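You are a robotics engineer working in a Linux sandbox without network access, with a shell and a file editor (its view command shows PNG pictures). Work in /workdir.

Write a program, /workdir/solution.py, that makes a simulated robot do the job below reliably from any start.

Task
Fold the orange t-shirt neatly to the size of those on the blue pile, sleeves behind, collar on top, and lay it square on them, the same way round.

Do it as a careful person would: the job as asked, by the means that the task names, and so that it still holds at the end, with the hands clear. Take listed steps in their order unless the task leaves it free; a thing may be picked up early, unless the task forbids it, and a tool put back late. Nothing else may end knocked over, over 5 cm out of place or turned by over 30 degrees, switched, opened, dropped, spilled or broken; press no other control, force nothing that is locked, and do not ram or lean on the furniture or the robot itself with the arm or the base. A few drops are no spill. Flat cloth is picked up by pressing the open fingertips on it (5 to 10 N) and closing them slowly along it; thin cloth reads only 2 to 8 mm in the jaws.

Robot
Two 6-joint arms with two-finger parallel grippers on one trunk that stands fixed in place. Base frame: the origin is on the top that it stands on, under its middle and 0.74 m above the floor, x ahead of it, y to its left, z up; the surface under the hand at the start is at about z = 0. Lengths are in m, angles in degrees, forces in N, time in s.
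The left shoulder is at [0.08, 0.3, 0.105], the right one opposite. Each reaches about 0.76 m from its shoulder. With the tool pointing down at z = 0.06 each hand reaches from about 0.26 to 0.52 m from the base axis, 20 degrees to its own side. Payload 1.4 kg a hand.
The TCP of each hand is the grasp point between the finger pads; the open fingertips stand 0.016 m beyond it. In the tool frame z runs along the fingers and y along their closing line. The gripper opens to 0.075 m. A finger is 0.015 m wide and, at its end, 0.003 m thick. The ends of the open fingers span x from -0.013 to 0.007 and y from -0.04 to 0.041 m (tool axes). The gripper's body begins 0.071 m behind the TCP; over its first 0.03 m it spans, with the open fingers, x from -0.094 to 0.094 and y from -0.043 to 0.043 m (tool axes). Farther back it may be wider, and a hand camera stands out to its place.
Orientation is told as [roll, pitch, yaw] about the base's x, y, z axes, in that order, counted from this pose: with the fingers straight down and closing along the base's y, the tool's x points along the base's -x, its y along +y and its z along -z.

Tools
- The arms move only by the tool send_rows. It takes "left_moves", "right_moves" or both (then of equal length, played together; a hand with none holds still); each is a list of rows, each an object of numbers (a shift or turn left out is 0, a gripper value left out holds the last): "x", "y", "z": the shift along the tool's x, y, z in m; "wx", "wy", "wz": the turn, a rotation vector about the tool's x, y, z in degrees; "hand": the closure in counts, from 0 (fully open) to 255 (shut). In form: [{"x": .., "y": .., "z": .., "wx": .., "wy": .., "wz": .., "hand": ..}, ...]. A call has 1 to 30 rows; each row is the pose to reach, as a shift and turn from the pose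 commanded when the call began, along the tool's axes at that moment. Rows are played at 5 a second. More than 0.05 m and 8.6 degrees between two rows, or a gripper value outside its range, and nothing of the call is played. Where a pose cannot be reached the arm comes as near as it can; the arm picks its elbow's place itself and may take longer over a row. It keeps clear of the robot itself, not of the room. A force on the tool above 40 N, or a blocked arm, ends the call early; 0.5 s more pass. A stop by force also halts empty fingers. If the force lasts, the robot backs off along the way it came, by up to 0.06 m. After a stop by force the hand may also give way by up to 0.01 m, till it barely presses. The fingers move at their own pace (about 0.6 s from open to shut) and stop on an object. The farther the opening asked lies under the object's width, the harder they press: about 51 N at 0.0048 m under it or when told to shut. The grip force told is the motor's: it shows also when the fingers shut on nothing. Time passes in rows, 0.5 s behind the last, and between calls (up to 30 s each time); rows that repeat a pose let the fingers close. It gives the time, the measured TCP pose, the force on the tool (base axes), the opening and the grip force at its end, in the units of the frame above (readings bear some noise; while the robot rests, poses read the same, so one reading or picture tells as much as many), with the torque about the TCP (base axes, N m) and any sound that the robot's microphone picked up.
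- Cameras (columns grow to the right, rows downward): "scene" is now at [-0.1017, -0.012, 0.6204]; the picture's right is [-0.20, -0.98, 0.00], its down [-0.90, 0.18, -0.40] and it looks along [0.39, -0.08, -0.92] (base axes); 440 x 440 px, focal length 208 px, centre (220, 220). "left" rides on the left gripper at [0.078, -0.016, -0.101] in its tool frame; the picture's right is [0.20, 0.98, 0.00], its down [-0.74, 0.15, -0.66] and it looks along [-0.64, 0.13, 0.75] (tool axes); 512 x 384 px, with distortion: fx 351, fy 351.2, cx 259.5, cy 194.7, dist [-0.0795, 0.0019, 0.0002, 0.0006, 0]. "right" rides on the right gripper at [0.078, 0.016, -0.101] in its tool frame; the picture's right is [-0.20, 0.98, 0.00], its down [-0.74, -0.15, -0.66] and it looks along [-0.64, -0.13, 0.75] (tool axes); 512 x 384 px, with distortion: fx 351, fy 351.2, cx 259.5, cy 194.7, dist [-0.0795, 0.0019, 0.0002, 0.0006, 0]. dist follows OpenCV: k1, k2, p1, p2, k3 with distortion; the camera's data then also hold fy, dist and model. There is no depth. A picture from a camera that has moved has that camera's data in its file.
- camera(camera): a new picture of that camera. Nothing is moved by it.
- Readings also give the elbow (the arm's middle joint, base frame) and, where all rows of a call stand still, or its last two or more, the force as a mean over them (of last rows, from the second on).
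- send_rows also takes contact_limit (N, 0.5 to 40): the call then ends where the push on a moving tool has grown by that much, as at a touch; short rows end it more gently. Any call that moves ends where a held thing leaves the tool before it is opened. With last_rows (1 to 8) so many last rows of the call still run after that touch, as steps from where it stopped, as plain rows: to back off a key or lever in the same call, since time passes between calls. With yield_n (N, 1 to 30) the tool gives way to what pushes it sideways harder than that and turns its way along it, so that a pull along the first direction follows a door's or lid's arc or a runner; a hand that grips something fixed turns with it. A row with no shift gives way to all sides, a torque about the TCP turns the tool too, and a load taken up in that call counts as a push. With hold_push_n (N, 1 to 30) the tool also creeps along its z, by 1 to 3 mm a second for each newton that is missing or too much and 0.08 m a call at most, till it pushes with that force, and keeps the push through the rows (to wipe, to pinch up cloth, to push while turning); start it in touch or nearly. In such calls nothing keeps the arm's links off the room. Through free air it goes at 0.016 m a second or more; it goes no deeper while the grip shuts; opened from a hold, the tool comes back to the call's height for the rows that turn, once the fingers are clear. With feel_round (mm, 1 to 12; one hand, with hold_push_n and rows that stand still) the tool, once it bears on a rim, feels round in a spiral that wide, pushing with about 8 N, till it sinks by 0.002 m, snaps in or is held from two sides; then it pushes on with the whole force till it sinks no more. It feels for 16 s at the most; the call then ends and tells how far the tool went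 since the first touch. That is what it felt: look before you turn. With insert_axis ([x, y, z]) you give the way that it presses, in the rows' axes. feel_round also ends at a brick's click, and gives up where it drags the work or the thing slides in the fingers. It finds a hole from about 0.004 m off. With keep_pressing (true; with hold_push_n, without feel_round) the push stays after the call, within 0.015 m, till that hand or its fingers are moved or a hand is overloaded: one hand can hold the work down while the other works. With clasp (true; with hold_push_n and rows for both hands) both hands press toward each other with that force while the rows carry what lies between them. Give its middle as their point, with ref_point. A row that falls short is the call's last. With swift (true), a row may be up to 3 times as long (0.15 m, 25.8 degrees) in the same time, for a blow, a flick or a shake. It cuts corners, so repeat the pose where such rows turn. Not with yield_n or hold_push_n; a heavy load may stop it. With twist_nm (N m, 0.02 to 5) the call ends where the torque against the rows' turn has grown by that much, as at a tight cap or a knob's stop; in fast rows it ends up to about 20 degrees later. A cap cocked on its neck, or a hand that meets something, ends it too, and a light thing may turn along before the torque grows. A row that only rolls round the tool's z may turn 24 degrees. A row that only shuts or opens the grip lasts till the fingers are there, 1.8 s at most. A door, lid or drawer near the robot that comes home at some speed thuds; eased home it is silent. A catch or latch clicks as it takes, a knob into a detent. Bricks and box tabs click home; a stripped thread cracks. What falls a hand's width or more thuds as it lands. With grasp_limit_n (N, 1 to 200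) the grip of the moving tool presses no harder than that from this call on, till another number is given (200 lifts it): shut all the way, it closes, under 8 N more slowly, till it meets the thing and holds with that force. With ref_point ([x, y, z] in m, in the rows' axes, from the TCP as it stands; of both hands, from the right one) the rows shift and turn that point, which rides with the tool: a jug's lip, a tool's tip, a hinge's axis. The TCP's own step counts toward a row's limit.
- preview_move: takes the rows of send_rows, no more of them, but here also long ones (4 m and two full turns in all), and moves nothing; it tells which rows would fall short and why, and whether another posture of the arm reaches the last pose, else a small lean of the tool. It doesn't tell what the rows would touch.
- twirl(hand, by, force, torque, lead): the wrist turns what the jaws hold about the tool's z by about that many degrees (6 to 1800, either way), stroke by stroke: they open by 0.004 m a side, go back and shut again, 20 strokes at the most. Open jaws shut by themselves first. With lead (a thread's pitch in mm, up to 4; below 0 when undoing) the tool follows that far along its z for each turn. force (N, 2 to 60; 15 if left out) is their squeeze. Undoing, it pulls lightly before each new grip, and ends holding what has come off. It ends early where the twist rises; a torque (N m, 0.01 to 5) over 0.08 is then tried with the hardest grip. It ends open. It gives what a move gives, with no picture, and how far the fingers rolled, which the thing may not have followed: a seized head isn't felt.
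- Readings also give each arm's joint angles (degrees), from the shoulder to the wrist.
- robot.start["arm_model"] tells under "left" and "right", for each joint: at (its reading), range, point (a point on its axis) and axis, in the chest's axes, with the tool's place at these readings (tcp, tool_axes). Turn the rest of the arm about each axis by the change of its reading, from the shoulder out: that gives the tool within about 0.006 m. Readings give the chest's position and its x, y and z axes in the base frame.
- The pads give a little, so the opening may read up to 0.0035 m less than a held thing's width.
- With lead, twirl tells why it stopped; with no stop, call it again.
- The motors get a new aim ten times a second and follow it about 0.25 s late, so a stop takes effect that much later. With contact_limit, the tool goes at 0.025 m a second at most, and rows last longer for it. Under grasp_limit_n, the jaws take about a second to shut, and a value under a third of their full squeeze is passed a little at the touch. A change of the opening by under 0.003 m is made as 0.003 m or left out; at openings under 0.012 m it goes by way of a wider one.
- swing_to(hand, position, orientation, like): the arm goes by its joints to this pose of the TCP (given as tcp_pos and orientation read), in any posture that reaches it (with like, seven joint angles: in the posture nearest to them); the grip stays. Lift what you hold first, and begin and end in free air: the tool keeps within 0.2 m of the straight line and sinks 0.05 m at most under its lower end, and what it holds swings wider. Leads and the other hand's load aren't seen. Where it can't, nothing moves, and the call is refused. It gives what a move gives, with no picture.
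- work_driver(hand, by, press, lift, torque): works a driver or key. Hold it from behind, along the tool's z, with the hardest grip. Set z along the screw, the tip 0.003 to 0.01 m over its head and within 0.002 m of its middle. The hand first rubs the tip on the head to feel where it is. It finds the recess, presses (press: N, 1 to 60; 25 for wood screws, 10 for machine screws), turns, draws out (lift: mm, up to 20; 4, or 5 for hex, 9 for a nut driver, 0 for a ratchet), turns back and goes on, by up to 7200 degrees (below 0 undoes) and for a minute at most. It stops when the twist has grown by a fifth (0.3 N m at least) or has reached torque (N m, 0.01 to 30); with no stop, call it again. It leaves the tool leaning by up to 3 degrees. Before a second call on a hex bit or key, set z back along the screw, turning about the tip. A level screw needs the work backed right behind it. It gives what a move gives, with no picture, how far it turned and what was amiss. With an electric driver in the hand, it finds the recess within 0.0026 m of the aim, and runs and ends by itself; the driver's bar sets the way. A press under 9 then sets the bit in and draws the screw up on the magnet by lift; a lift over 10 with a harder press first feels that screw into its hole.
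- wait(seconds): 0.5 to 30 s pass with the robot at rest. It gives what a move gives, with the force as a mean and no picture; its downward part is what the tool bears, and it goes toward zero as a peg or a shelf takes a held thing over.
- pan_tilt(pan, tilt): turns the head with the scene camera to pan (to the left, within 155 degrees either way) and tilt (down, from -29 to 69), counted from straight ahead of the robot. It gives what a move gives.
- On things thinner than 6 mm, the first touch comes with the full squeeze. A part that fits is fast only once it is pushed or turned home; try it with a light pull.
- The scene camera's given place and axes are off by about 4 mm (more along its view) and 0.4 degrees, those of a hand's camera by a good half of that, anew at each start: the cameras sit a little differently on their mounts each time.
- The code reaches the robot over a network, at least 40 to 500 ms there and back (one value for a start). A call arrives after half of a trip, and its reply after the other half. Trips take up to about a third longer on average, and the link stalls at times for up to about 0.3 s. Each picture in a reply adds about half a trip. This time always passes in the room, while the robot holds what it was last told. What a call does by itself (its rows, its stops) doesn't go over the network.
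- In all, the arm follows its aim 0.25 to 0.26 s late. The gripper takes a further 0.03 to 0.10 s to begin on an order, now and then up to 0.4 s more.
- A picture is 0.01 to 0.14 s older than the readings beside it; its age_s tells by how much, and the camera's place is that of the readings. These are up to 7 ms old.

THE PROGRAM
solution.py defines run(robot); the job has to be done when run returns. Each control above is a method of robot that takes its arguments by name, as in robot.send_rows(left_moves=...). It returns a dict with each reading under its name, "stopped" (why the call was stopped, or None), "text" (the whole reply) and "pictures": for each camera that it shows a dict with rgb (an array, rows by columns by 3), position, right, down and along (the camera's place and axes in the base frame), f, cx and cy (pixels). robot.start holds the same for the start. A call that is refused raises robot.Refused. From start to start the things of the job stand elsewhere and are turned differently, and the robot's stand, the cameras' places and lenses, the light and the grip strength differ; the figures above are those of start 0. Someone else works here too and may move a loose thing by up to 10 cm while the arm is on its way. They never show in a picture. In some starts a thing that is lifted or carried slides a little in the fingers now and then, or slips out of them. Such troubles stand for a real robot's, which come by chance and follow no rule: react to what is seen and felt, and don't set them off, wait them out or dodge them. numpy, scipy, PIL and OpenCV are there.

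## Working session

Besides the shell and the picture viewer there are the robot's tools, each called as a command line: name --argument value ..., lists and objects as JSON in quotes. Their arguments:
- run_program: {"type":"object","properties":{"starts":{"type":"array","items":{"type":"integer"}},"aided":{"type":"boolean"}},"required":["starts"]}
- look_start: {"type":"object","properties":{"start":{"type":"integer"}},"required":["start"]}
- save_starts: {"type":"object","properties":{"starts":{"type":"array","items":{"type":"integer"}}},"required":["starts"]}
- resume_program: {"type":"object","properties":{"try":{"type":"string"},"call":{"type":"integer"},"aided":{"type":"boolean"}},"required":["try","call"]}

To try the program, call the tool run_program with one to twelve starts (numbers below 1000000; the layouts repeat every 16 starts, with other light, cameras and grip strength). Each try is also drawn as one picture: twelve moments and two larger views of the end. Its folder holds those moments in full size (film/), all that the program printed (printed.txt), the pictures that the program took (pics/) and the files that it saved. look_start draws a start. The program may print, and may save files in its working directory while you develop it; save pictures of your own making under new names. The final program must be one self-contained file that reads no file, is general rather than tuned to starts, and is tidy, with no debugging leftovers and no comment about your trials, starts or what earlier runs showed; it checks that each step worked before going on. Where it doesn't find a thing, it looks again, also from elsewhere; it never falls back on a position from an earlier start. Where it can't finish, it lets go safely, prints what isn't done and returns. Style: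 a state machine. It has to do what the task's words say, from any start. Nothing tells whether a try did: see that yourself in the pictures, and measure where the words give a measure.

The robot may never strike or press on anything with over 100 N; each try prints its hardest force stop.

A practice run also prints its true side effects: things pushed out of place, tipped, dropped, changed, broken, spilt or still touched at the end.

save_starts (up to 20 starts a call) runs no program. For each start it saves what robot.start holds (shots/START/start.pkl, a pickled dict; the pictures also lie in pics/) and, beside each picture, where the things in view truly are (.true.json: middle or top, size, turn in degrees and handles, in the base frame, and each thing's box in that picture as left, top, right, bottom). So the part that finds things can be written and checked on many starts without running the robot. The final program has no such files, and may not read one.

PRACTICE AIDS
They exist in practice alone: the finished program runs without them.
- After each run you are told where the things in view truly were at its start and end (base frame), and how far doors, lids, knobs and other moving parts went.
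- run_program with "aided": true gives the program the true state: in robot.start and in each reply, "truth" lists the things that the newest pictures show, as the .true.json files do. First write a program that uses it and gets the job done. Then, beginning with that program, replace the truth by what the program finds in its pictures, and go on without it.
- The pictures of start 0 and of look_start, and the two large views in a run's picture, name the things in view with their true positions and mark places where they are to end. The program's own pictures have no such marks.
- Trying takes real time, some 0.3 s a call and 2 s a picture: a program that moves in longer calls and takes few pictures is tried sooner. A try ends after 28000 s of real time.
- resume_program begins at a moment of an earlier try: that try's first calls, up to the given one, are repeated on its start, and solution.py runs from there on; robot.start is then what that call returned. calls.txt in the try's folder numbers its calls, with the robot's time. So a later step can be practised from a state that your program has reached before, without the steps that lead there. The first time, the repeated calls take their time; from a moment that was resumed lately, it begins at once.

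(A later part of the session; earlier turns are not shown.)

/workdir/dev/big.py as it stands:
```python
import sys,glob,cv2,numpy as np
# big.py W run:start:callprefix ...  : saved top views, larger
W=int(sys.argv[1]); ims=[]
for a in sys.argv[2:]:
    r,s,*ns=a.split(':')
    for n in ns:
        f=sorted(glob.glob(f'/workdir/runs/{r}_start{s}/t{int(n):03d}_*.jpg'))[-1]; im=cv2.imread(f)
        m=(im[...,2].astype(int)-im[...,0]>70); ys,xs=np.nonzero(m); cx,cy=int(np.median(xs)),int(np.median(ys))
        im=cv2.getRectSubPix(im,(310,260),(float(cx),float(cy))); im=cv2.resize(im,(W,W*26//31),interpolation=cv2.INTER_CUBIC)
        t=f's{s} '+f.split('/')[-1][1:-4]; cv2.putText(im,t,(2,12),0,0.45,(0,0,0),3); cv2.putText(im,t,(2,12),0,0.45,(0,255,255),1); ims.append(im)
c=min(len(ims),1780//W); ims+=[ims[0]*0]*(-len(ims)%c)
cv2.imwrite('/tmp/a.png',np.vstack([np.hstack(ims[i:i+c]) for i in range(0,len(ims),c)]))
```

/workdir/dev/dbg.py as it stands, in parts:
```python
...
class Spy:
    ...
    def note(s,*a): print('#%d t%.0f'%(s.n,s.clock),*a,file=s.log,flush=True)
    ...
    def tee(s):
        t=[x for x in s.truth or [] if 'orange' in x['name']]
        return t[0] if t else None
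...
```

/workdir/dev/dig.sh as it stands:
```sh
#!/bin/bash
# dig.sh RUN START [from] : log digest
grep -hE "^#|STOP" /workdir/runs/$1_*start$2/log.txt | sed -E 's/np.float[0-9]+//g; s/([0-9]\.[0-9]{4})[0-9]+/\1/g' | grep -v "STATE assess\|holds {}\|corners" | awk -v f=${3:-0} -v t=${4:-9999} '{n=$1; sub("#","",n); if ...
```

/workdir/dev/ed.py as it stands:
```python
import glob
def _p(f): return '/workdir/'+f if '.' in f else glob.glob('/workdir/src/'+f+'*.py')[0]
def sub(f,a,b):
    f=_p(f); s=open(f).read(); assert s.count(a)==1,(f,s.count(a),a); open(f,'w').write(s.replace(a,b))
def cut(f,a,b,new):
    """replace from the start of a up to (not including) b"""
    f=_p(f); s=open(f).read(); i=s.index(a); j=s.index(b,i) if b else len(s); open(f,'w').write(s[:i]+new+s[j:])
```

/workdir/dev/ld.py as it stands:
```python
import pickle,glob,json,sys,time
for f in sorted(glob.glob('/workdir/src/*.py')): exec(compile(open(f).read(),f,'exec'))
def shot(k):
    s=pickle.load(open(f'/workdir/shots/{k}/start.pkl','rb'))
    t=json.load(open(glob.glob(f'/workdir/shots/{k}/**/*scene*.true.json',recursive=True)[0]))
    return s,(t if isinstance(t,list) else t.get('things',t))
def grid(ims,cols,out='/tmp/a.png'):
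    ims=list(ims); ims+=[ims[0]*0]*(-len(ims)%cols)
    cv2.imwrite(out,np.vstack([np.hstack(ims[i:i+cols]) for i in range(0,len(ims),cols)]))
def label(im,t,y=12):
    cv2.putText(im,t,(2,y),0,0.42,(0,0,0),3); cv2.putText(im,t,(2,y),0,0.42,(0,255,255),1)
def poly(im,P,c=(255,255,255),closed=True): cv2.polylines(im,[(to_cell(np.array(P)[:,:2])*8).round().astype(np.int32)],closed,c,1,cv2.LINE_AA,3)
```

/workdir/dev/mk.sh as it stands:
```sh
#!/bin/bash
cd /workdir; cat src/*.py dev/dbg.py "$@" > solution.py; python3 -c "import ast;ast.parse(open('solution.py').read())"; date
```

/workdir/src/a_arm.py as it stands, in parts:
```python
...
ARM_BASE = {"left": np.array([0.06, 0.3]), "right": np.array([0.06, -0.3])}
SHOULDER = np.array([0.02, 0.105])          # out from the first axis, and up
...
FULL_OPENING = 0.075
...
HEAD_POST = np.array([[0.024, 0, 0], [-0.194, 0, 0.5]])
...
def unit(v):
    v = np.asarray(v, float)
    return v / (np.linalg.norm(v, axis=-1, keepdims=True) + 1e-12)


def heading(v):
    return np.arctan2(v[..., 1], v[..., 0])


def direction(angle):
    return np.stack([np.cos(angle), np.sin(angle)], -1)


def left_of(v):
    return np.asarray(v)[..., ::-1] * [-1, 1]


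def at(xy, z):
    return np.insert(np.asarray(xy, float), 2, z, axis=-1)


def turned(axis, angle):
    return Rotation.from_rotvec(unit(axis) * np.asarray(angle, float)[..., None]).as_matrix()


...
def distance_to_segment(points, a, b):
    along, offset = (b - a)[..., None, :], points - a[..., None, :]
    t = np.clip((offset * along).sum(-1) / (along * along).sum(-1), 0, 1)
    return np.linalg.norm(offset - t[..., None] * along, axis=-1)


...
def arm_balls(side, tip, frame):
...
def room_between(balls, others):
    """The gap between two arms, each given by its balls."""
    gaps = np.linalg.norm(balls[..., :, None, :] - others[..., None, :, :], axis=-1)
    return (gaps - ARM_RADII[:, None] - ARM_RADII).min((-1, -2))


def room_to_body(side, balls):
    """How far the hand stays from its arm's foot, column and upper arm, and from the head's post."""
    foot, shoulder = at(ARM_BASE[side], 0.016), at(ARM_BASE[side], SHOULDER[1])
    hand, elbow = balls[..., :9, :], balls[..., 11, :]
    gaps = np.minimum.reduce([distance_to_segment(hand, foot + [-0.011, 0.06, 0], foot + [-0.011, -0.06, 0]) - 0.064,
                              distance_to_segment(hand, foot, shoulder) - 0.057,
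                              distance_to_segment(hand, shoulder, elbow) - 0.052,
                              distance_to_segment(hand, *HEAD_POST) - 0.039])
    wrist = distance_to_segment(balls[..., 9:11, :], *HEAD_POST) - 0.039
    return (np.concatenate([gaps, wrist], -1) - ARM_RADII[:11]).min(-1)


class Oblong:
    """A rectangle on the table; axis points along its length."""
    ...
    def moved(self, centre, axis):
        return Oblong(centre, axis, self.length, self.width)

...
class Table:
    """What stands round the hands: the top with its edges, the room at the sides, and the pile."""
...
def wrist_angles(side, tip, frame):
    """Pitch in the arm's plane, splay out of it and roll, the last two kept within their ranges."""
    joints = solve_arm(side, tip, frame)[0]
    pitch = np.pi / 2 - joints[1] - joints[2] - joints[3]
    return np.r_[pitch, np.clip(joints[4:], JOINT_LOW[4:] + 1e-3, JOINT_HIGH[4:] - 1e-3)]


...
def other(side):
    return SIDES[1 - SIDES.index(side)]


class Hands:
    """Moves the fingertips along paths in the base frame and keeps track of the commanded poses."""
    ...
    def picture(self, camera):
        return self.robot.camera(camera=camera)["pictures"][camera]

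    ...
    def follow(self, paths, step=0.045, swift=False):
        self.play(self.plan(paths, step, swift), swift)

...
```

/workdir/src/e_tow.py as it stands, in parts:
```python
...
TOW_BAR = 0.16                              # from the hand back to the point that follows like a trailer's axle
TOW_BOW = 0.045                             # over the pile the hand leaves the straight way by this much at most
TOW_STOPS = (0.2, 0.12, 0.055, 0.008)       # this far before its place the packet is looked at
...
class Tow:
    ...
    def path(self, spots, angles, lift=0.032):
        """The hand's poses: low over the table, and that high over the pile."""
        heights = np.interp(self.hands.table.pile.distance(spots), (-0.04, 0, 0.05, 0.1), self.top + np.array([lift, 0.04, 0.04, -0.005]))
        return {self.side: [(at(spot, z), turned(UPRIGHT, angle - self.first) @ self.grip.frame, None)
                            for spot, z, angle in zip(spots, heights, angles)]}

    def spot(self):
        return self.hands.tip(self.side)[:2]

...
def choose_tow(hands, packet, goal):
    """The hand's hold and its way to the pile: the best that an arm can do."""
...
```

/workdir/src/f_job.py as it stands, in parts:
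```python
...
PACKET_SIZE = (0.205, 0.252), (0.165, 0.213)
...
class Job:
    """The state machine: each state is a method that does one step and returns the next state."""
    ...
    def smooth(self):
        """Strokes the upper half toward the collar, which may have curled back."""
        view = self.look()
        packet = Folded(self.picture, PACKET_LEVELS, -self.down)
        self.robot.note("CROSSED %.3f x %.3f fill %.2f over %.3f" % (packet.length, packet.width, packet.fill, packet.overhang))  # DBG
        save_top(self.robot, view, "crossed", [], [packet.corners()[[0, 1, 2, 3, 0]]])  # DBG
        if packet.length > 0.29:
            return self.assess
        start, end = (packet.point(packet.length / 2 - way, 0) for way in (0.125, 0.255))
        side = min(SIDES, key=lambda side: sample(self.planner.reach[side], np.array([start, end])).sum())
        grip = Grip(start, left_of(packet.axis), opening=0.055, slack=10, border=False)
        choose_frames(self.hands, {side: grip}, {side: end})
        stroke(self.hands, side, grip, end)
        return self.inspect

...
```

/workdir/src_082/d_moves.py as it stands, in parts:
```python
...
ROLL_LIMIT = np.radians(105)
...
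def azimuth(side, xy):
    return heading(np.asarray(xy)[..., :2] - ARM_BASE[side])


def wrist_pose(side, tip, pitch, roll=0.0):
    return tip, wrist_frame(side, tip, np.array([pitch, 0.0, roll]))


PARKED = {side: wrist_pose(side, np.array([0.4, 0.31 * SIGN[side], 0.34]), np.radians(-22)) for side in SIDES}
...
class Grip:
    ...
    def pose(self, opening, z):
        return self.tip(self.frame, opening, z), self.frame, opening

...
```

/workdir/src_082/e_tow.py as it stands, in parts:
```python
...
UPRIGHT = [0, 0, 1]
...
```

View /tmp/a.png

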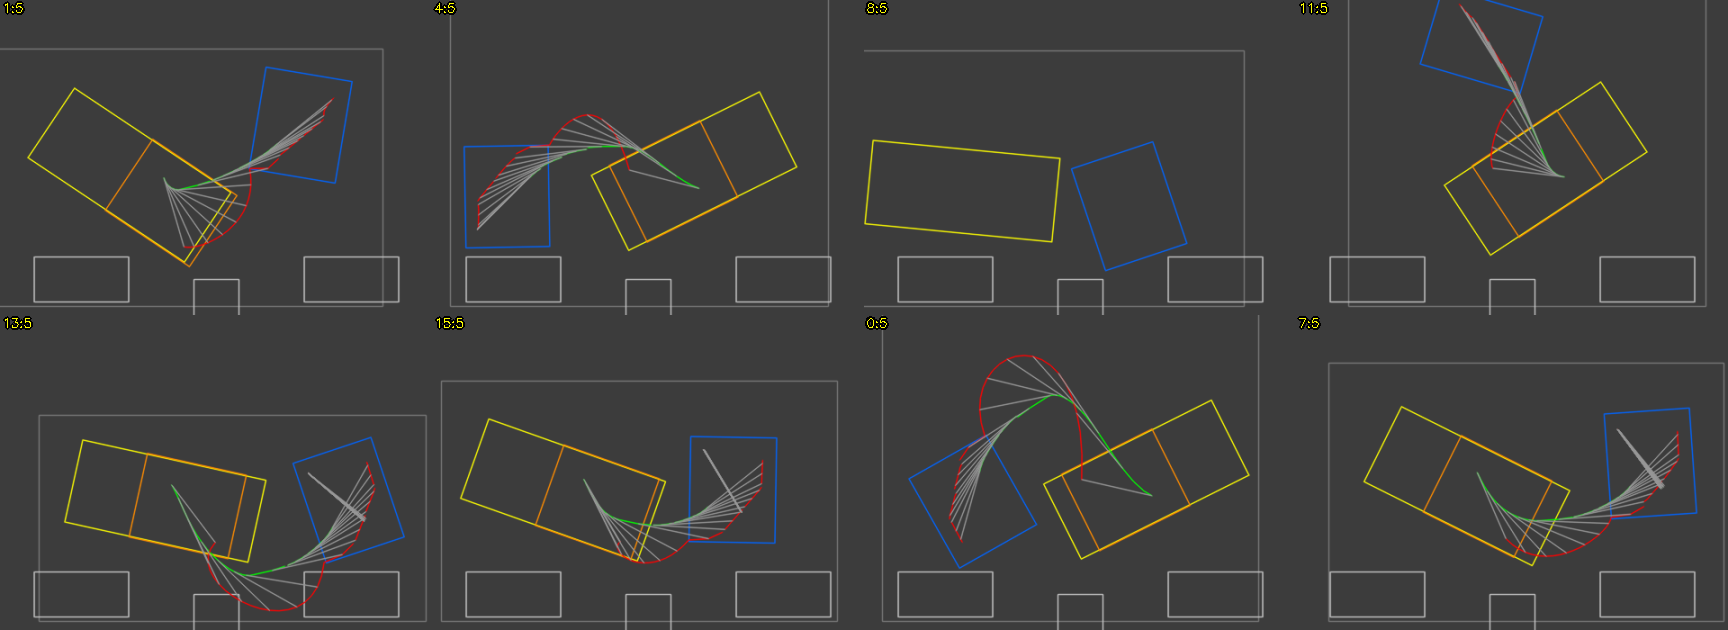

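```bash
cd /workdir; cat > dev/e8.py <<'E'
TIME_CAP=1e9
def peek(hands,side,target,dist=0.3,elev=45,shoot=True):
    az=azimuth(side,target); look=at(np.cos(np.radians(elev))*direction(az),-np.sin(np.radians(elev)))
    tip,frame=wrist_pose(side,np.array(target)-(dist-0.14)*look+[0,0,0.04],np.radians(-elev-35))
    hands.follow({side:[(tip,frame,FULL_OPENING)]},0.12,swift=True)
    if shoot: hands.picture(side)
def true_pose(robot):
    t=robot.tee(); c=np.array(t['corners'])[:,:2]; n=np.array(t['neck'])[:2]; m=c.mean(0)
    e=[c[1]-c[0]+c[2]-c[3],c[2]-c[1]+c[3]-c[0]]; e=max(e+[-e[0],-e[1]],key=lambda v:unit(v)@(m-n)); w=abs((c[2]-c[0])@left_of(unit(e)))
    b=[x for x in robot.truth if 'blue' in x['name']]; L=np.linalg.norm(e)/2
    robot.note('TRUE mid',m.round(3),'head %.0f'%np.degrees(heading(e)),'size %.3f x %.3f'%(L,w),'neck',n,'top',t['top_z'],[(x['centre'][:2],x['yaw']) for x in b[:1]])
def run(robot):
    robot=Spy(robot); job=Job(robot); job.down=direction(np.radians(DOWN))
    try:
        state=getattr(job,FIRST)
        while state not in (job.assess,job.finish):
            robot.note('STATE',state.__name__); last=state; state=state()
            if last==job.inspect: true_pose(robot)
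            if last==job.inspect and job.tows: break
        if PEEK: peek(job.hands,'left',at(job.packet.centre,0.05),0.3,30)
    except Exception as e:
        robot.note('EXC',traceback.format_exc()); print('EXC',e)
E
echo "DOWN=65; FIRST='inspect'; PEEK=True" > /tmp/p.py; dev/mk.sh dev/e8.py /tmp/p.py
```

```text
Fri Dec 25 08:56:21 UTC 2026
```

resume_program --try "081_start33" --call 128 --aided true

```text
start 33: the program ran to its end; ended at 246 s after 7 calls; force stops 0; side effects: trial tee is still touched; picture: runs/083_start33/film.png
truly, at the start (base frame, m): orange t-shirt middle [0.357, 0.169, 0.028], its own corners (two of the hem, then the upper outer ends) [[0.418, 0.147, 0.002], [0.396, 0.236, 0.002], [0.367, 0.265, 0.001], [0.395, 0.084, 0.001]], the middle of its top edge [0.258, 0.197, 0.002], 20% lying open; folded blue t-shirt middle [0.404, -0.183, 0.031], turned 81.0 degrees; folded blue t-shirt middle [0.394, -0.181, 0.01], turned 78.0 degrees
truly, at the end (base frame, m): orange t-shirt middle [0.285, 0.22, 0.011], its own corners (two of the hem, then the upper outer ends) [[0.269, 0.307, 0.007], [0.346, 0.268, 0.01], [0.276, 0.241, 0.005], [0.328, 0.255, 0.02]], the middle of its top edge [0.354, 0.326, 0.002], 31% lying open; folded blue t-shirt middle [0.404, -0.183, 0.031], turned 81.0 degrees; folded blue t-shirt middle [0.394, -0.181, 0.01], turned 78.0 degrees
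EXC a move ended early: it fell short
```

```bash
cd /workdir; cut -c1-260 runs/083_start33/log.txt
```

```text
#0 t0 STATE inspect
  1 send_rows t220.0 w1 L [0.3845, 0.3095, 0.3471] F[0.4, 0.4, 0.8] w0.0750 g0 R [0.3902, -0.3055, 0.345] F[1.5, -0.5, 0.6] w0.0748 g0 n=1
  2 swing_to t220.8 w1 L [0.3847, 0.3088, 0.3463] F[0.0, 1.8, 0.2] w0.0750 g0
  3 swing_to t221.7 w2 R [0.3866, -0.3092, 0.3457] F[0.8, 1.1, -0.2] w0.0748 g0
  4 pan_tilt t222.8 w2
  5 camera t222.8 w3 scene oc [[0.269, 0.307, 0.007], [0.346, 0.268, 0.01], [0.276, 0.241, 0.005], [0.328, 0.255, 0.02]] neck [0.354, 0.326, 0.002] open 0.31 top 0.033
#5 t223 pile [ 0.406 -0.183] 171.0 0.2200092017124719 0.19001606557454248 0.5720000000000001 {'left': np.float64(0.5), 'right': np.float64(0.366)} {'left': np.float64(0.61), 'right': np.float64(0.476)}
#5 t223 PACKET 0.219 x 0.206 fill 0.99 over 0.012 print True miss 0.615 off [-0.183  0.386] turn -106
#5 t223 TRUE mid [0.283 0.228] head -115 size 0.212 x 0.186 neck [0.354 0.326] top 0.033 [([0.404, -0.183], 81.0)]
#5 t223 STATE tow
#5 t223 tow right -1 cost 1.7 headings [-158.  -70.  -52.] 23
  6 send_rows t244.8 w31 R [0.1651, 0.1831, 0.0822] F[4.0, 11.2, 2.6] w0.0548 g0 n=7
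  7 send_rows t246.1 w34 R [0.1628, 0.1832, 0.05] F[0.1, -1.7, 0.0] w0.0548 g0 n=3 | right hand out of reach, approached as far as the arm can: row 3 (row 3: the arm would meet the other arm; short by 0.003 m and 1.0 degrees)
#7 t246 EXC Traceback (most recent call last):
  File "solution.py", line 1731, in run
    robot.note('STATE',state.__name__); last=state; state=state()
                                                          ~~~~~^^
  File "solution.py", line 1597, in tow
    pinch(self.hands, {tow.side: tow.grip}, self.packet.patch)
    ~~~~~^^^^^^^^^^^^^^^^^^^^^^^^^^^^^^^^^^^^^^^^^^^^^^^^^^^^^
  File "solution.py", line 793, in pinch
    hands.follow({side: [grip.pose(grip.opening, 0.032)] for side, grip in waiting.items()})
    ~~~~~~~~~~~~^^^^^^^^^^^^^^^^^^^^^^^^^^^^^^^^^^^^^^^^^^^^^^^^^^^^^^^^^^^^^^^^^^^^^^^^^^^^
  File "solution.py", line 349, in follow
    self.play(self.plan(paths, step, swift), swift)
    ~~~~~~~~~^^^^^^^^^^^^^^^^^^^^^^^^^^^^^^^^^^^^^^
  File "solution.py", line 363, in play
    raise Trouble(f"a move ended early: {self.reading['stopped'] or 'it fell short'}")
<run_path>.Trouble: a move ended early: it fell short
```

```bash
cd /workdir; python3 - <<'E'
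exec(open('/workdir/dev/ed.py').read())
cut('a_arm','def room_to_body','    wrist = distance_to_segment','''def room_to_body(side, balls):
    """How far the hand stays from its upper arm, from the arms' feet and columns, and from the head's post."""
    hand, elbow = balls[..., :9, :], balls[..., 11, :]
    gaps = [distance_to_segment(hand, at(ARM_BASE[side], SHOULDER[1]), elbow) - 0.052, distance_to_segment(hand, *HEAD_POST) - 0.039]
    for base in ARM_BASE.values():
        foot = at(base, 0.016)
        gaps += [distance_to_segment(hand, foot + [-0.011, 0.06, 0], foot + [-0.011, -0.06, 0]) - 0.064,
                 distance_to_segment(hand, foot, at(base, SHOULDER[1])) - 0.057]
''')
sub('a_arm','np.concatenate([gaps, wrist], -1)','np.concatenate([np.min(gaps, 0), wrist], -1)')
E
grep -n "swing_to\|send_rows" runs/083_start33/log.txt | head -3 | cut -c1-50; python3 - <<'E'
exec(open('/workdir/dev/ld.py').read())
s,_=shot(1)
T=Table(); T.pile=Oblong((0.406,-0.183),direction(np.radians(171)),0.22,0.19); T.far=0.57; T.edge={'left':0.5,'right':0.366}; T.room={'left':0.61,'right':0.476}
class R:
    start=s
    def note(self,*a): print(*a)
H=Hands(R(),T); H.aim=dict(PARKED)
P=Oblong((0.29,0.226),direction(np.radians(-115)),0.219,0.206)
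tow,sp,an=choose_tow(H,P,P.moved(T.pile.centre,-T.pile.axis))
tip,F,_=tow.grip.pose(0.055,0.0); print(tip,F.round(2),room_to_body(tow.side,arm_balls(tow.side,tip,F)),room_between(arm_balls('right',tip,F),arm_balls('left',*PARKED['left'])))
print(arm_balls('right',tip,F).round(3)); print(arm_balls('left',*PARKED['left']).round(3)[-4:])
E
```

```text
2:  1 send_rows t220.0 w1 L [0.3845, 0.3095, 0.347
3:  2 swing_to t220.8 w1 L [0.3847, 0.3088, 0.3463
4:  3 swing_to t221.7 w2 R [0.3866, -0.3092, 0.345
tow right -1 cost 1.7 headings [-158.  -71.  -52.] 23
[ 0.16777047  0.18461436 -0.00178544] [[ 0.13 -0.99  0.01]
 [-0.89 -0.12  0.44]
 [-0.44 -0.07 -0.9 ]] 0.01639934267687403 0.058586026940362704
[[ 0.202  0.182  0.014]
 [ 0.133  0.174  0.009]
 [ 0.208  0.228  0.101]
 [ 0.105  0.216  0.094]
 [ 0.159  0.194  0.114]
 [ 0.22   0.162  0.082]
 [ 0.111  0.149  0.075]
 [ 0.159  0.051  0.068]
 [ 0.16   0.147  0.176]
 [ 0.173  0.2    0.209]
 [ 0.153  0.112  0.245]
 [ 0.1   -0.125  0.316]
 [ 0.076 -0.23   0.189]]
[[ 0.272  0.306  0.509]
 [ 0.181  0.304  0.476]
 [-0.034  0.297  0.343]
 [ 0.022  0.299  0.2  ]]
```

```bash
cd /workdir; python3 - <<'E'
exec(open('/workdir/dev/ed.py').read())
sub('a_arm','''    for base in ARM_BASE.values():
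        foot = at(base, 0.016)''','''    for base, girth in ((ARM_BASE[side], 0.057), (ARM_BASE[other(side)], 0.075)):
        foot = at(base, 0.016)''')
sub('a_arm','at(base, SHOULDER[1])) - 0.057]','at(base, SHOULDER[1])) - girth]')
E
dev/mk.sh dev/e8.py /tmp/p.py
```

```text
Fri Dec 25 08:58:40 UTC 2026
```

resume_program --try "081_start33" --call 128 --aided true

```text
start 33: the program ran to its end; ended at 297 s after 27 calls; force stops 0; side effects: none; picture: runs/084_start33/film.png
truly, at the start (base frame, m): orange t-shirt middle [0.357, 0.169, 0.028], its own corners (two of the hem, then the upper outer ends) [[0.418, 0.147, 0.002], [0.396, 0.236, 0.002], [0.367, 0.265, 0.001], [0.395, 0.084, 0.001]], the middle of its top edge [0.258, 0.197, 0.002], 20% lying open; folded blue t-shirt middle [0.404, -0.183, 0.031], turned 81.0 degrees; folded blue t-shirt middle [0.394, -0.181, 0.01], turned 78.0 degrees
truly, at the end (base frame, m): orange t-shirt middle [0.46, -0.189, 0.058], its own corners (two of the hem, then the upper outer ends) [[0.377, -0.129, 0.048], [0.46, -0.101, 0.05], [0.444, -0.177, 0.052], [0.467, -0.141, 0.071]], the middle of its top edge [0.425, -0.092, 0.043], 22% lying open; folded blue t-shirt middle [0.405, -0.185, 0.031], turned 81.0 degrees; folded blue t-shirt middle [0.394, -0.182, 0.01], turned 78.0 degrees
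```

```bash
cd /workdir; dev/dig.sh 084 33; tail -5 runs/084_start33/log.txt | cut -c1-200; python3 dev/pz.py 290 0.04 084:33
```

```text
#0 t0 STATE inspect
#5 t223 pile [ 0.406 -0.183] 171.0 0.2201 0.1904 0.5720 {'left': (0.5), 'right': (0.366)} {'left': (0.61), 'right': (0.476)}
#5 t223 PACKET 0.219 x 0.206 fill 0.99 over 0.012 print True miss 0.615 off [-0.183  0.386] turn -106
#5 t223 TRUE mid [0.283 0.228] head -115 size 0.212 x 0.186 neck [0.354 0.326] top 0.033 [([0.404, -0.183], 81.0)]
#5 t223 STATE tow
#5 t223 tow right -1 cost 1.7 headings [-158.  -70.  -52.] 23
#8 t247 shift right [-0.004  0.002] fit 0.94 lag [ 0.     -0.003  -0.0012] tilt 25
#9 t249 touch {'right': ([-0.0019, -0.0072, -0.0169], 5.2)}
#10 t252 held {'right': 0.0052}
#12 t258 watch off [-0.097  0.135] turn -31 exp [-0.124  0.139] -19 pile [ 0.406 -0.183]
#14 t262 watch off [-0.066  0.096] turn -32 exp [-0.076  0.095] -27 pile [ 0.403 -0.183]
#17 t272 watch off [-0.016  0.002] turn -52 exp [-0.034  0.032] -23 pile [ 0.399 -0.183]
#21 t289 watch off [0.068 0.004] turn -56 exp [0.04  0.037] -30 pile [ 0.399 -0.183]
#23 t293 STATE inspect
#25 t295 PACKET 0.180 x 0.181 fill 0.89 over 0.011 print True miss 0.186 off [0.062 0.016] turn -51
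#25 t295 TRUE mid [ 0.449 -0.19 ] head -70 size 0.166 x 0.160 neck [ 0.425 -0.092] top 0.097 [([0.405, -0.185], 81.0)]
  25 camera t294.6 w281 scene oc [[0.377, -0.129, 0.048], [0.46, -0.101, 0.05], [0.444, -0.177, 0.052], [0.467, -0.141, 0.071]] neck [0.425, -0.092, 0.043] open 0.22 top 0.097
#25 t295 PACKET 0.180 x 0.181 fill 0.89 over 0.011 print True miss 0.186 off [0.062 0.016] turn -51
#25 t295 TRUE mid [ 0.449 -0.19 ] head -70 size 0.166 x 0.160 neck [ 0.425 -0.092] top 0.097 [([0.405, -0.185], 81.0)]
  26 send_rows t296.8 w282 L [0.3707, -0.0608, 0.179] F[-1.7, 2.7, -3.3] w0.0750 g0 n=4
  27 camera t296.8 w284 left oc [[0.377, -0.129, 0.048], [0.46, -0.101, 0.05], [0.444, -0.177, 0.052], [0.467, -0.141, 0.071]] neck [0.425, -0.092, 0.043] open 0.22 top 0.097
```

View /tmp/a.png

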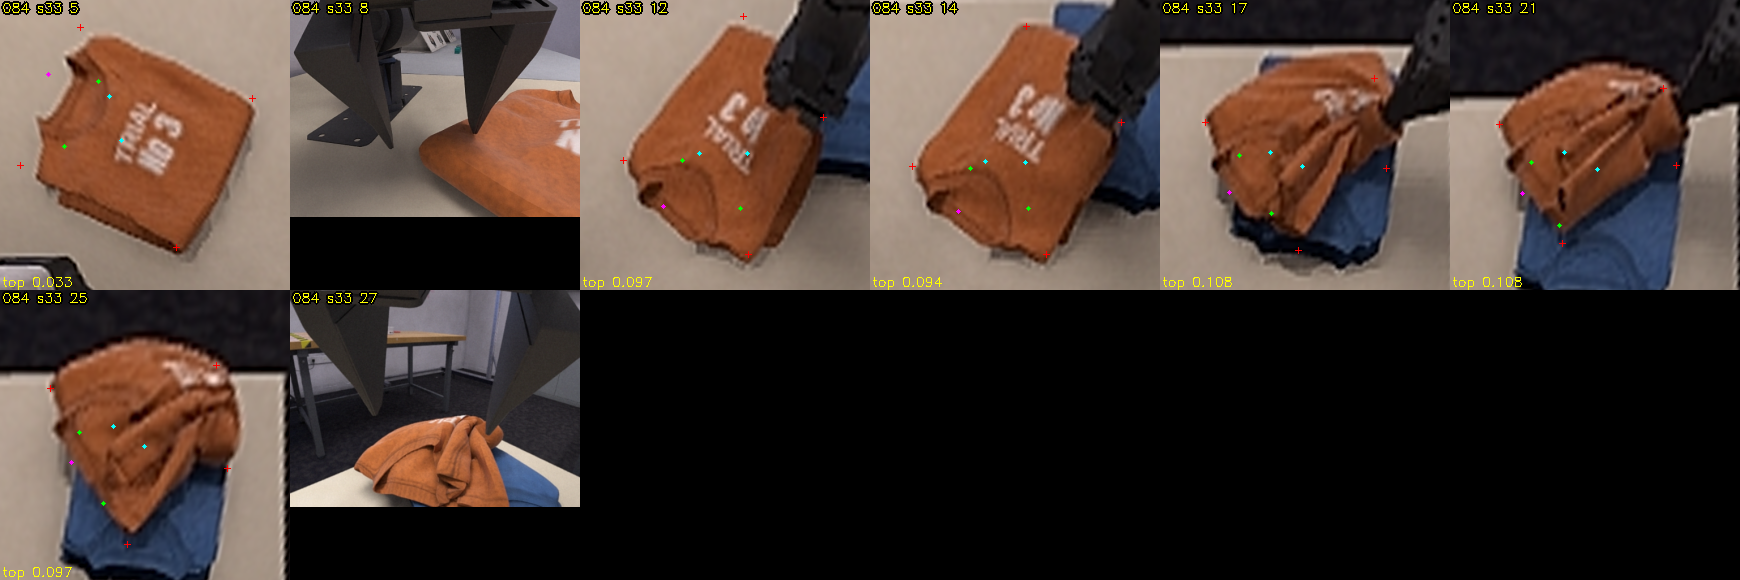

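```bash
cd /workdir; grep send_rows runs/084_start33/log.txt | cut -c1-200; python3 - <<'E'
exec(open('/workdir/dev/ld.py').read())
for n in (12,14,17,21):
    d=pickle.load(open(f'runs/084_start33/cam{n:03d}.pkl','rb')); print(d['pic'].keys()) if n==12 else 0
E
python3 dev/big.py 440 084:33:12:14:17:21
```

```text
  1 send_rows t220.0 w0 L [0.3845, 0.3095, 0.3471] F[0.4, 0.4, 0.8] w0.0750 g0 R [0.3902, -0.3055, 0.345] F[1.5, -0.5, 0.6] w0.0748 g0 n=1
  6 send_rows t245.9 w31 R [0.1664, 0.1758, 0.0803] F[2.1, 7.9, 2.1] w0.0548 g0 n=7
  7 send_rows t246.8 w32 R [0.166, 0.175, 0.0457] F[0.5, 5.5, 1.8] w0.0548 g0 n=1
  9 send_rows t248.9 w40 R [0.1635, 0.177, 0.0239] F[-0.1, 0.1, 5.2] w0.0548 g0 n=6
  10 send_rows t251.8 w52 R [0.185, 0.1838, 0.0372] F[-3.3, -5.5, -2.5] w0.0052 g40 n=11
  11 send_rows t258.0 w76 R [0.3378, -0.1233, 0.0925] F[1.7, 3.5, 1.8] w0.0050 g39 n=26
  13 send_rows t261.9 w94 R [0.3598, -0.1784, 0.0896] F[-3.0, 0.6, -0.8] w0.0050 g38 n=10
  15 send_rows t269.8 w145 R [0.3734, -0.2172, 0.0894] F[3.9, 0.6, 0.9] w0.0042 g33 n=30
  16 send_rows t271.8 w157 R [0.3979, -0.2429, 0.0923] F[-5.6, 0.3, -2.2] w0.0040 g33 n=7
  18 send_rows t279.7 w205 R [0.4059, -0.2498, 0.09] F[8.3, 3.1, 1.9] w0.0036 g31 n=30
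  19 send_rows t286.9 w247 R [0.445, -0.2498, 0.0891] F[-0.2, 0.1, 0.3] w0.0032 g50 n=30
  20 send_rows t288.7 w258 R [0.4603, -0.2514, 0.0924] F[-12.0, -0.3, -4.1] w0.0032 g50 n=6
  22 send_rows t290.9 w271 R [0.4487, -0.2581, 0.0753] F[9.3, 1.2, 2.3] w0.0032 g49 n=2
  23 send_rows t292.6 w278 R [0.4477, -0.2625, 0.1449] F[-1.3, 1.8, -0.7] w0.0596 g0 n=5
  24 send_rows t294.6 w281 R [0.384, -0.3128, 0.3465] F[-1.0, 1.5, -4.7] w0.0746 g0 n=7
  26 send_rows t296.8 w282 L [0.3707, -0.0608, 0.179] F[-1.7, 2.7, -3.3] w0.0750 g0 n=4
dict_keys(['position', 'right', 'down', 'along', 'f', 'cx', 'cy', 'age_s', 'rgb'])
```

View /tmp/a.png

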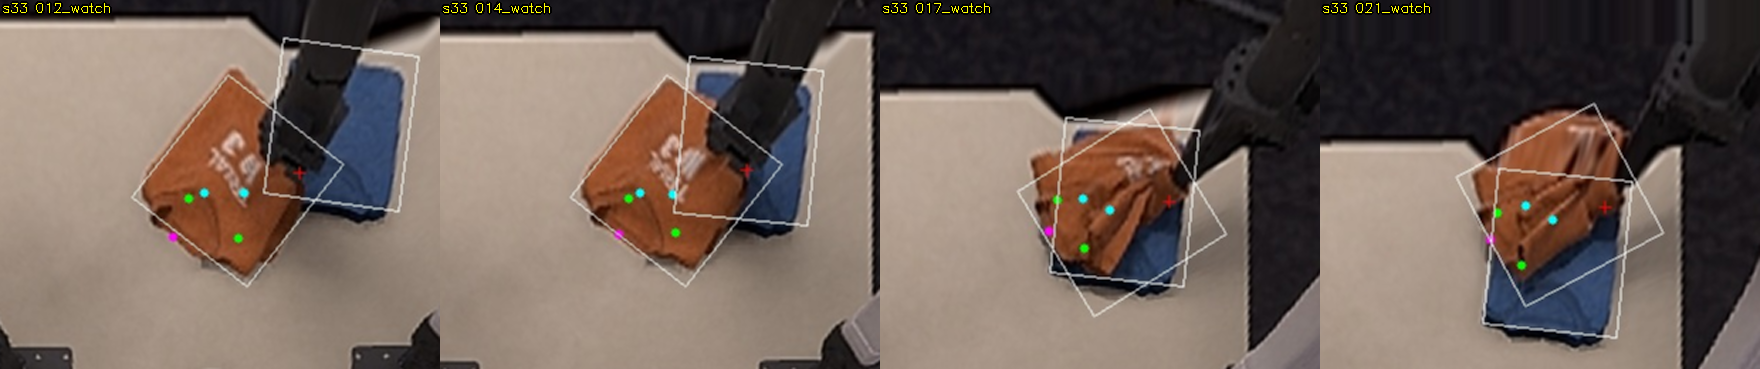

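```bash
cd /workdir; grep -n " 18[2-6]\.[0-9] s" runs/078_start33/calls.txt; python3 - <<'E'
exec(open('/workdir/dev/ed.py').read())
cut('e_tow','''        return {self.side: [(at(spot, z), turned(UPRIGHT''','    def spot(self)','''        unturned = wrist_angles(self.side, *self.grip.pose(0, 0)[:2])[2] + azimuth(self.side, spots) - azimuth(self.side, self.grip.spot)
        turns = np.clip(angles - self.first, unturned - ROLL_LIMIT, unturned + ROLL_LIMIT)
        return {self.side: [(at(spot, z), turned(UPRIGHT, turn) @ self.grip.frame, None) for spot, z, turn in zip(spots, heights, turns)]}

''')
sub('e_tow','TOW_BOW = 0.045 ','TOW_BOW = 0.06  ')
E
python3 dev/pz.py 350 0.015 082:49:132:135:136:140:141:147:152 082:51:142:145:146:150:151:157:162; grep -h "send_rows\|camera" runs/082_start51/log.txt | awk '$1>=153 && $1<=162' | cut -c1-200
```

```text
104:104 182.3 s send_rows
105:105 184.3 s send_rows
106:106 184.4 s camera
107:107 185.4 s send_rows
108:108 186.2 s swing_to
  153 send_rows t297.0 w1269 L [0.1226, 0.0821, 0.035] F[-0.9, 4.5, -2.8] w0.0038 g37 R [0.2556, 0.0379, 0.0354] F[-0.7, -1.1, -1.6] w0.0032 g15 n=9
  154 send_rows t301.8 w1303 L [0.2116, 0.2883, 0.0505] F[-1.1, -3.7, 2.4] w0.0038 g36 R [0.3483, 0.2185, 0.0507] F[-8.3, -10.8, -0.6] w0.0032 g15 n=19
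  155 send_rows t303.9 w1317 L [0.2017, 0.2985, 0.1202] F[-0.9, -1.3, -0.7] w0.0598 g0 R [0.3439, 0.1946, 0.1064] F[-0.8, -1.1, -1.4] w0.0602 g0 n=4
  156 send_rows t306.4 w1319 L [0.3824, 0.3085, 0.3432] F[-4.0, 1.8, -6.9] w0.0749 g0 R [0.3907, -0.3044, 0.3479] F[2.0, -1.5, 0.1] w0.0749 g0 n=6
  157 camera t306.4 w1320 scene oc [[0.241, 0.311, 0.007], [0.298, 0.267, 0.009], [0.263, 0.254, 0.01], [0.261, 0.216, 0.013]] neck [0.258, 0.227, 0.031] open 0.25 top 0.059
  158 send_rows t309.1 w1321 L [0.2665, 0.2386, 0.0688] F[0.3, 1.9, 3.8] w0.0550 g0 n=5
  159 send_rows t310.7 w1328 L [0.2677, 0.2391, 0.0265] F[0.1, -0.3, 4.7] w0.0550 g0 n=4
  160 send_rows t313.7 w1348 L [0.315, 0.3601, 0.067] F[0.5, -0.8, -4.6] w0.0550 g0 n=11
  161 send_rows t315.6 w1351 L [0.3887, 0.3114, 0.3448] F[-2.0, 2.0, -2.8] w0.0749 g0 n=5
  162 camera t315.6 w1352 scene oc [[0.241, 0.315, 0.005], [0.299, 0.271, 0.008], [0.265, 0.258, 0.005], [0.263, 0.219, 0.014]] neck [0.308, 0.308, 0.031] open 0.28 top 0.051
```

View /tmp/a.png

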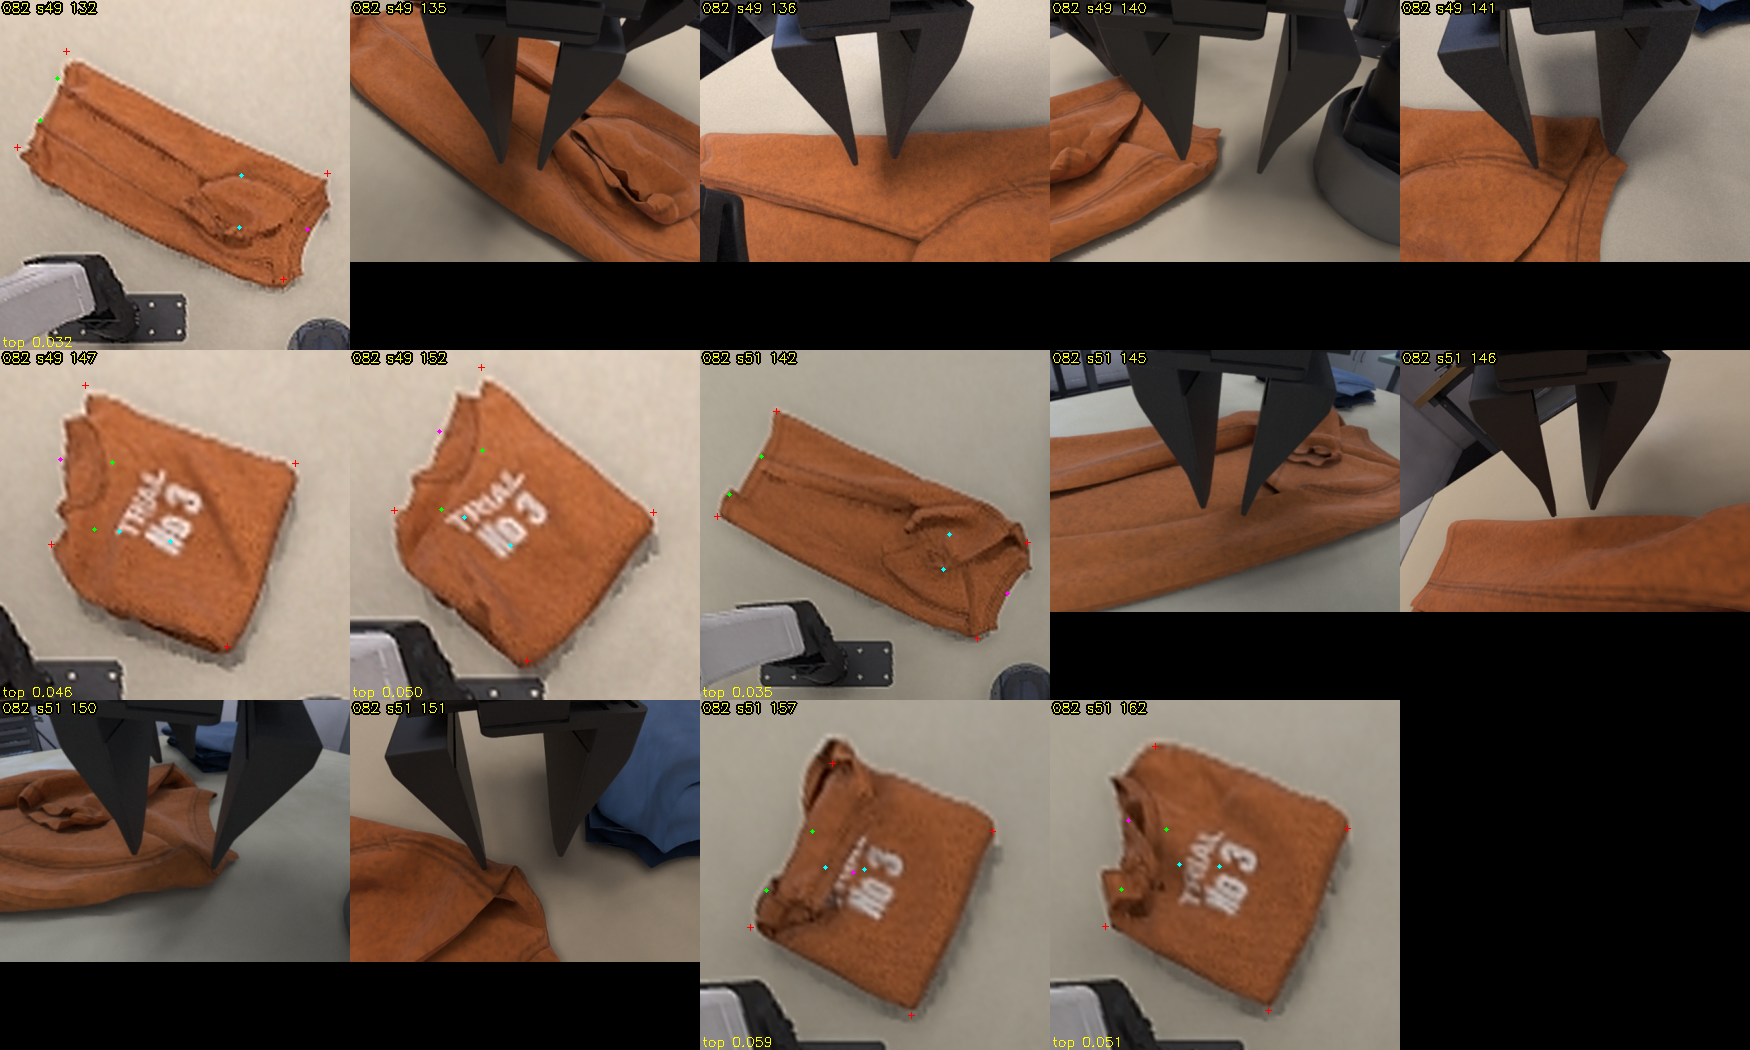

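```bash
cd /workdir; python3 - <<'E'
exec(open('/workdir/dev/ed.py').read())
sub('f_job','''        if packet.length > 0.29:
            return self.assess
''','''        if packet.length > PACKET_SIZE[0][0]:
            return self.inspect
''')
E
echo "DOWN=65; FIRST='fold_across'; PEEK=True" > /tmp/p.py; dev/mk.sh dev/e8.py /tmp/p.py
```

```text
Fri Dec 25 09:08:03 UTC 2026
```

resume_program --try "078_start33" --call 106 --aided true

```text
start 33: the program ran to its end; ended at 269 s after 40 calls; force stops 0; side effects: none; picture: runs/085_start33/film.png
truly, at the start (base frame, m): orange t-shirt middle [0.357, 0.169, 0.028], its own corners (two of the hem, then the upper outer ends) [[0.418, 0.147, 0.002], [0.396, 0.236, 0.002], [0.367, 0.265, 0.001], [0.395, 0.084, 0.001]], the middle of its top edge [0.258, 0.197, 0.002], 20% lying open; folded blue t-shirt middle [0.404, -0.183, 0.031], turned 81.0 degrees; folded blue t-shirt middle [0.394, -0.181, 0.01], turned 78.0 degrees
truly, at the end (base frame, m): orange t-shirt middle [0.425, -0.171, 0.052], its own corners (two of the hem, then the upper outer ends) [[0.332, -0.158, 0.049], [0.383, -0.087, 0.047], [0.401, -0.182, 0.048], [0.405, -0.126, 0.055]], the middle of its top edge [0.327, -0.098, 0.043], 29% lying open; folded blue t-shirt middle [0.405, -0.188, 0.031], turned 81.0 degrees; folded blue t-shirt middle [0.394, -0.183, 0.01], turned 78.0 degrees
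```

```bash
cd /workdir; dev/dig.sh 085 33;  python3 dev/pz.py 290 0.03 085:33
```

```text
#0 t0 STATE fold_across
#5 t188 pile [ 0.406 -0.183] 171.0 0.2203 0.1907 0.5720 {'left': (0.5), 'right': (0.366)} {'left': (0.61), 'right': (0.476)}
#5 t188 STRIP [0.269 0.194] -117.0 0.428 x 0.197 fill 1.00 over 0.011
#5 t188 crossing cost 0.8 advance 0.16 room 0.031 (-1, 1) tilts [11, 19, 4, 30]
#8 t213 shift left [-0.006  0.006] fit 0.95 lag [0.0022 0.0016 0.0009] tilt 4
#9 t213 shift right [-0.006 -0.004] fit 0.98 lag [-0.0033  0.0009  0.0016] tilt 35
#13 t217 shift left [0.006 0.024] fit 0.94 lag [-0.0007  0.0011 -0.0023] tilt 11
#14 t217 shift right [-0.004 -0.008] fit 0.98 lag [-0.0003  0.0013 -0.0009] tilt 19
#15 t219 touch {'left': ([-0.0007, 0.0019, -0.0076], 8.2), 'right': ([0.0002, -0.0011, -0.0128], 5.4)}
#16 t222 held {'left': 0.0032, 'right': 0.0036}
#18 t229 STATE smooth
#20 t231 CROSSED 0.213 x 0.204 fill 0.98 over 0.012
#20 t231 STATE inspect
#21 t231 PACKET 0.213 x 0.204 fill 0.98 over 0.012 print True miss 0.506 off [-0.215  0.285] turn -102
#21 t231 TRUE mid [0.236 0.13 ] head -114 size 0.202 x 0.184 neck [0.297 0.23 ] top 0.034 [([0.404, -0.183], 81.0)]
#21 t231 STATE tow
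#21 t231 tow right -1 cost 2.4 headings [-155.  -69.  -53.] 22
#24 t237 shift right [ 0.004 -0.002] fit 0.94 lag [-0.0006 -0.0015  0.0011] tilt 34
#25 t239 touch {'right': ([-0.0012, -0.007, -0.0094], 4.3)}
#26 t242 held {'right': 0.0068}
#28 t248 watch off [-0.115  0.163] turn -37 exp [-0.139  0.16 ] -20 pile [ 0.406 -0.183]
#30 t253 watch off [-0.06   0.097] turn -36 exp [-0.07   0.086] -24 pile [ 0.403 -0.183]
#32 t257 watch off [-0.019  0.033] turn -27 exp [-0.022  0.028] -25 pile [ 0.399 -0.187]
#34 t260 watch off [0.005 0.024] turn -16 exp [0.008 0.012] -13 pile [ 0.399 -0.187]
#36 t264 STATE inspect
#38 t266 PACKET 0.235 x 0.188 fill 0.97 over 0.006 print True miss 0.074 off [0.018 0.02 ] turn -23
#38 t266 TRUE mid [ 0.42  -0.175] head -33 size 0.195 x 0.186 neck [ 0.327 -0.098] top 0.072 [([0.405, -0.188], 81.0)]
```

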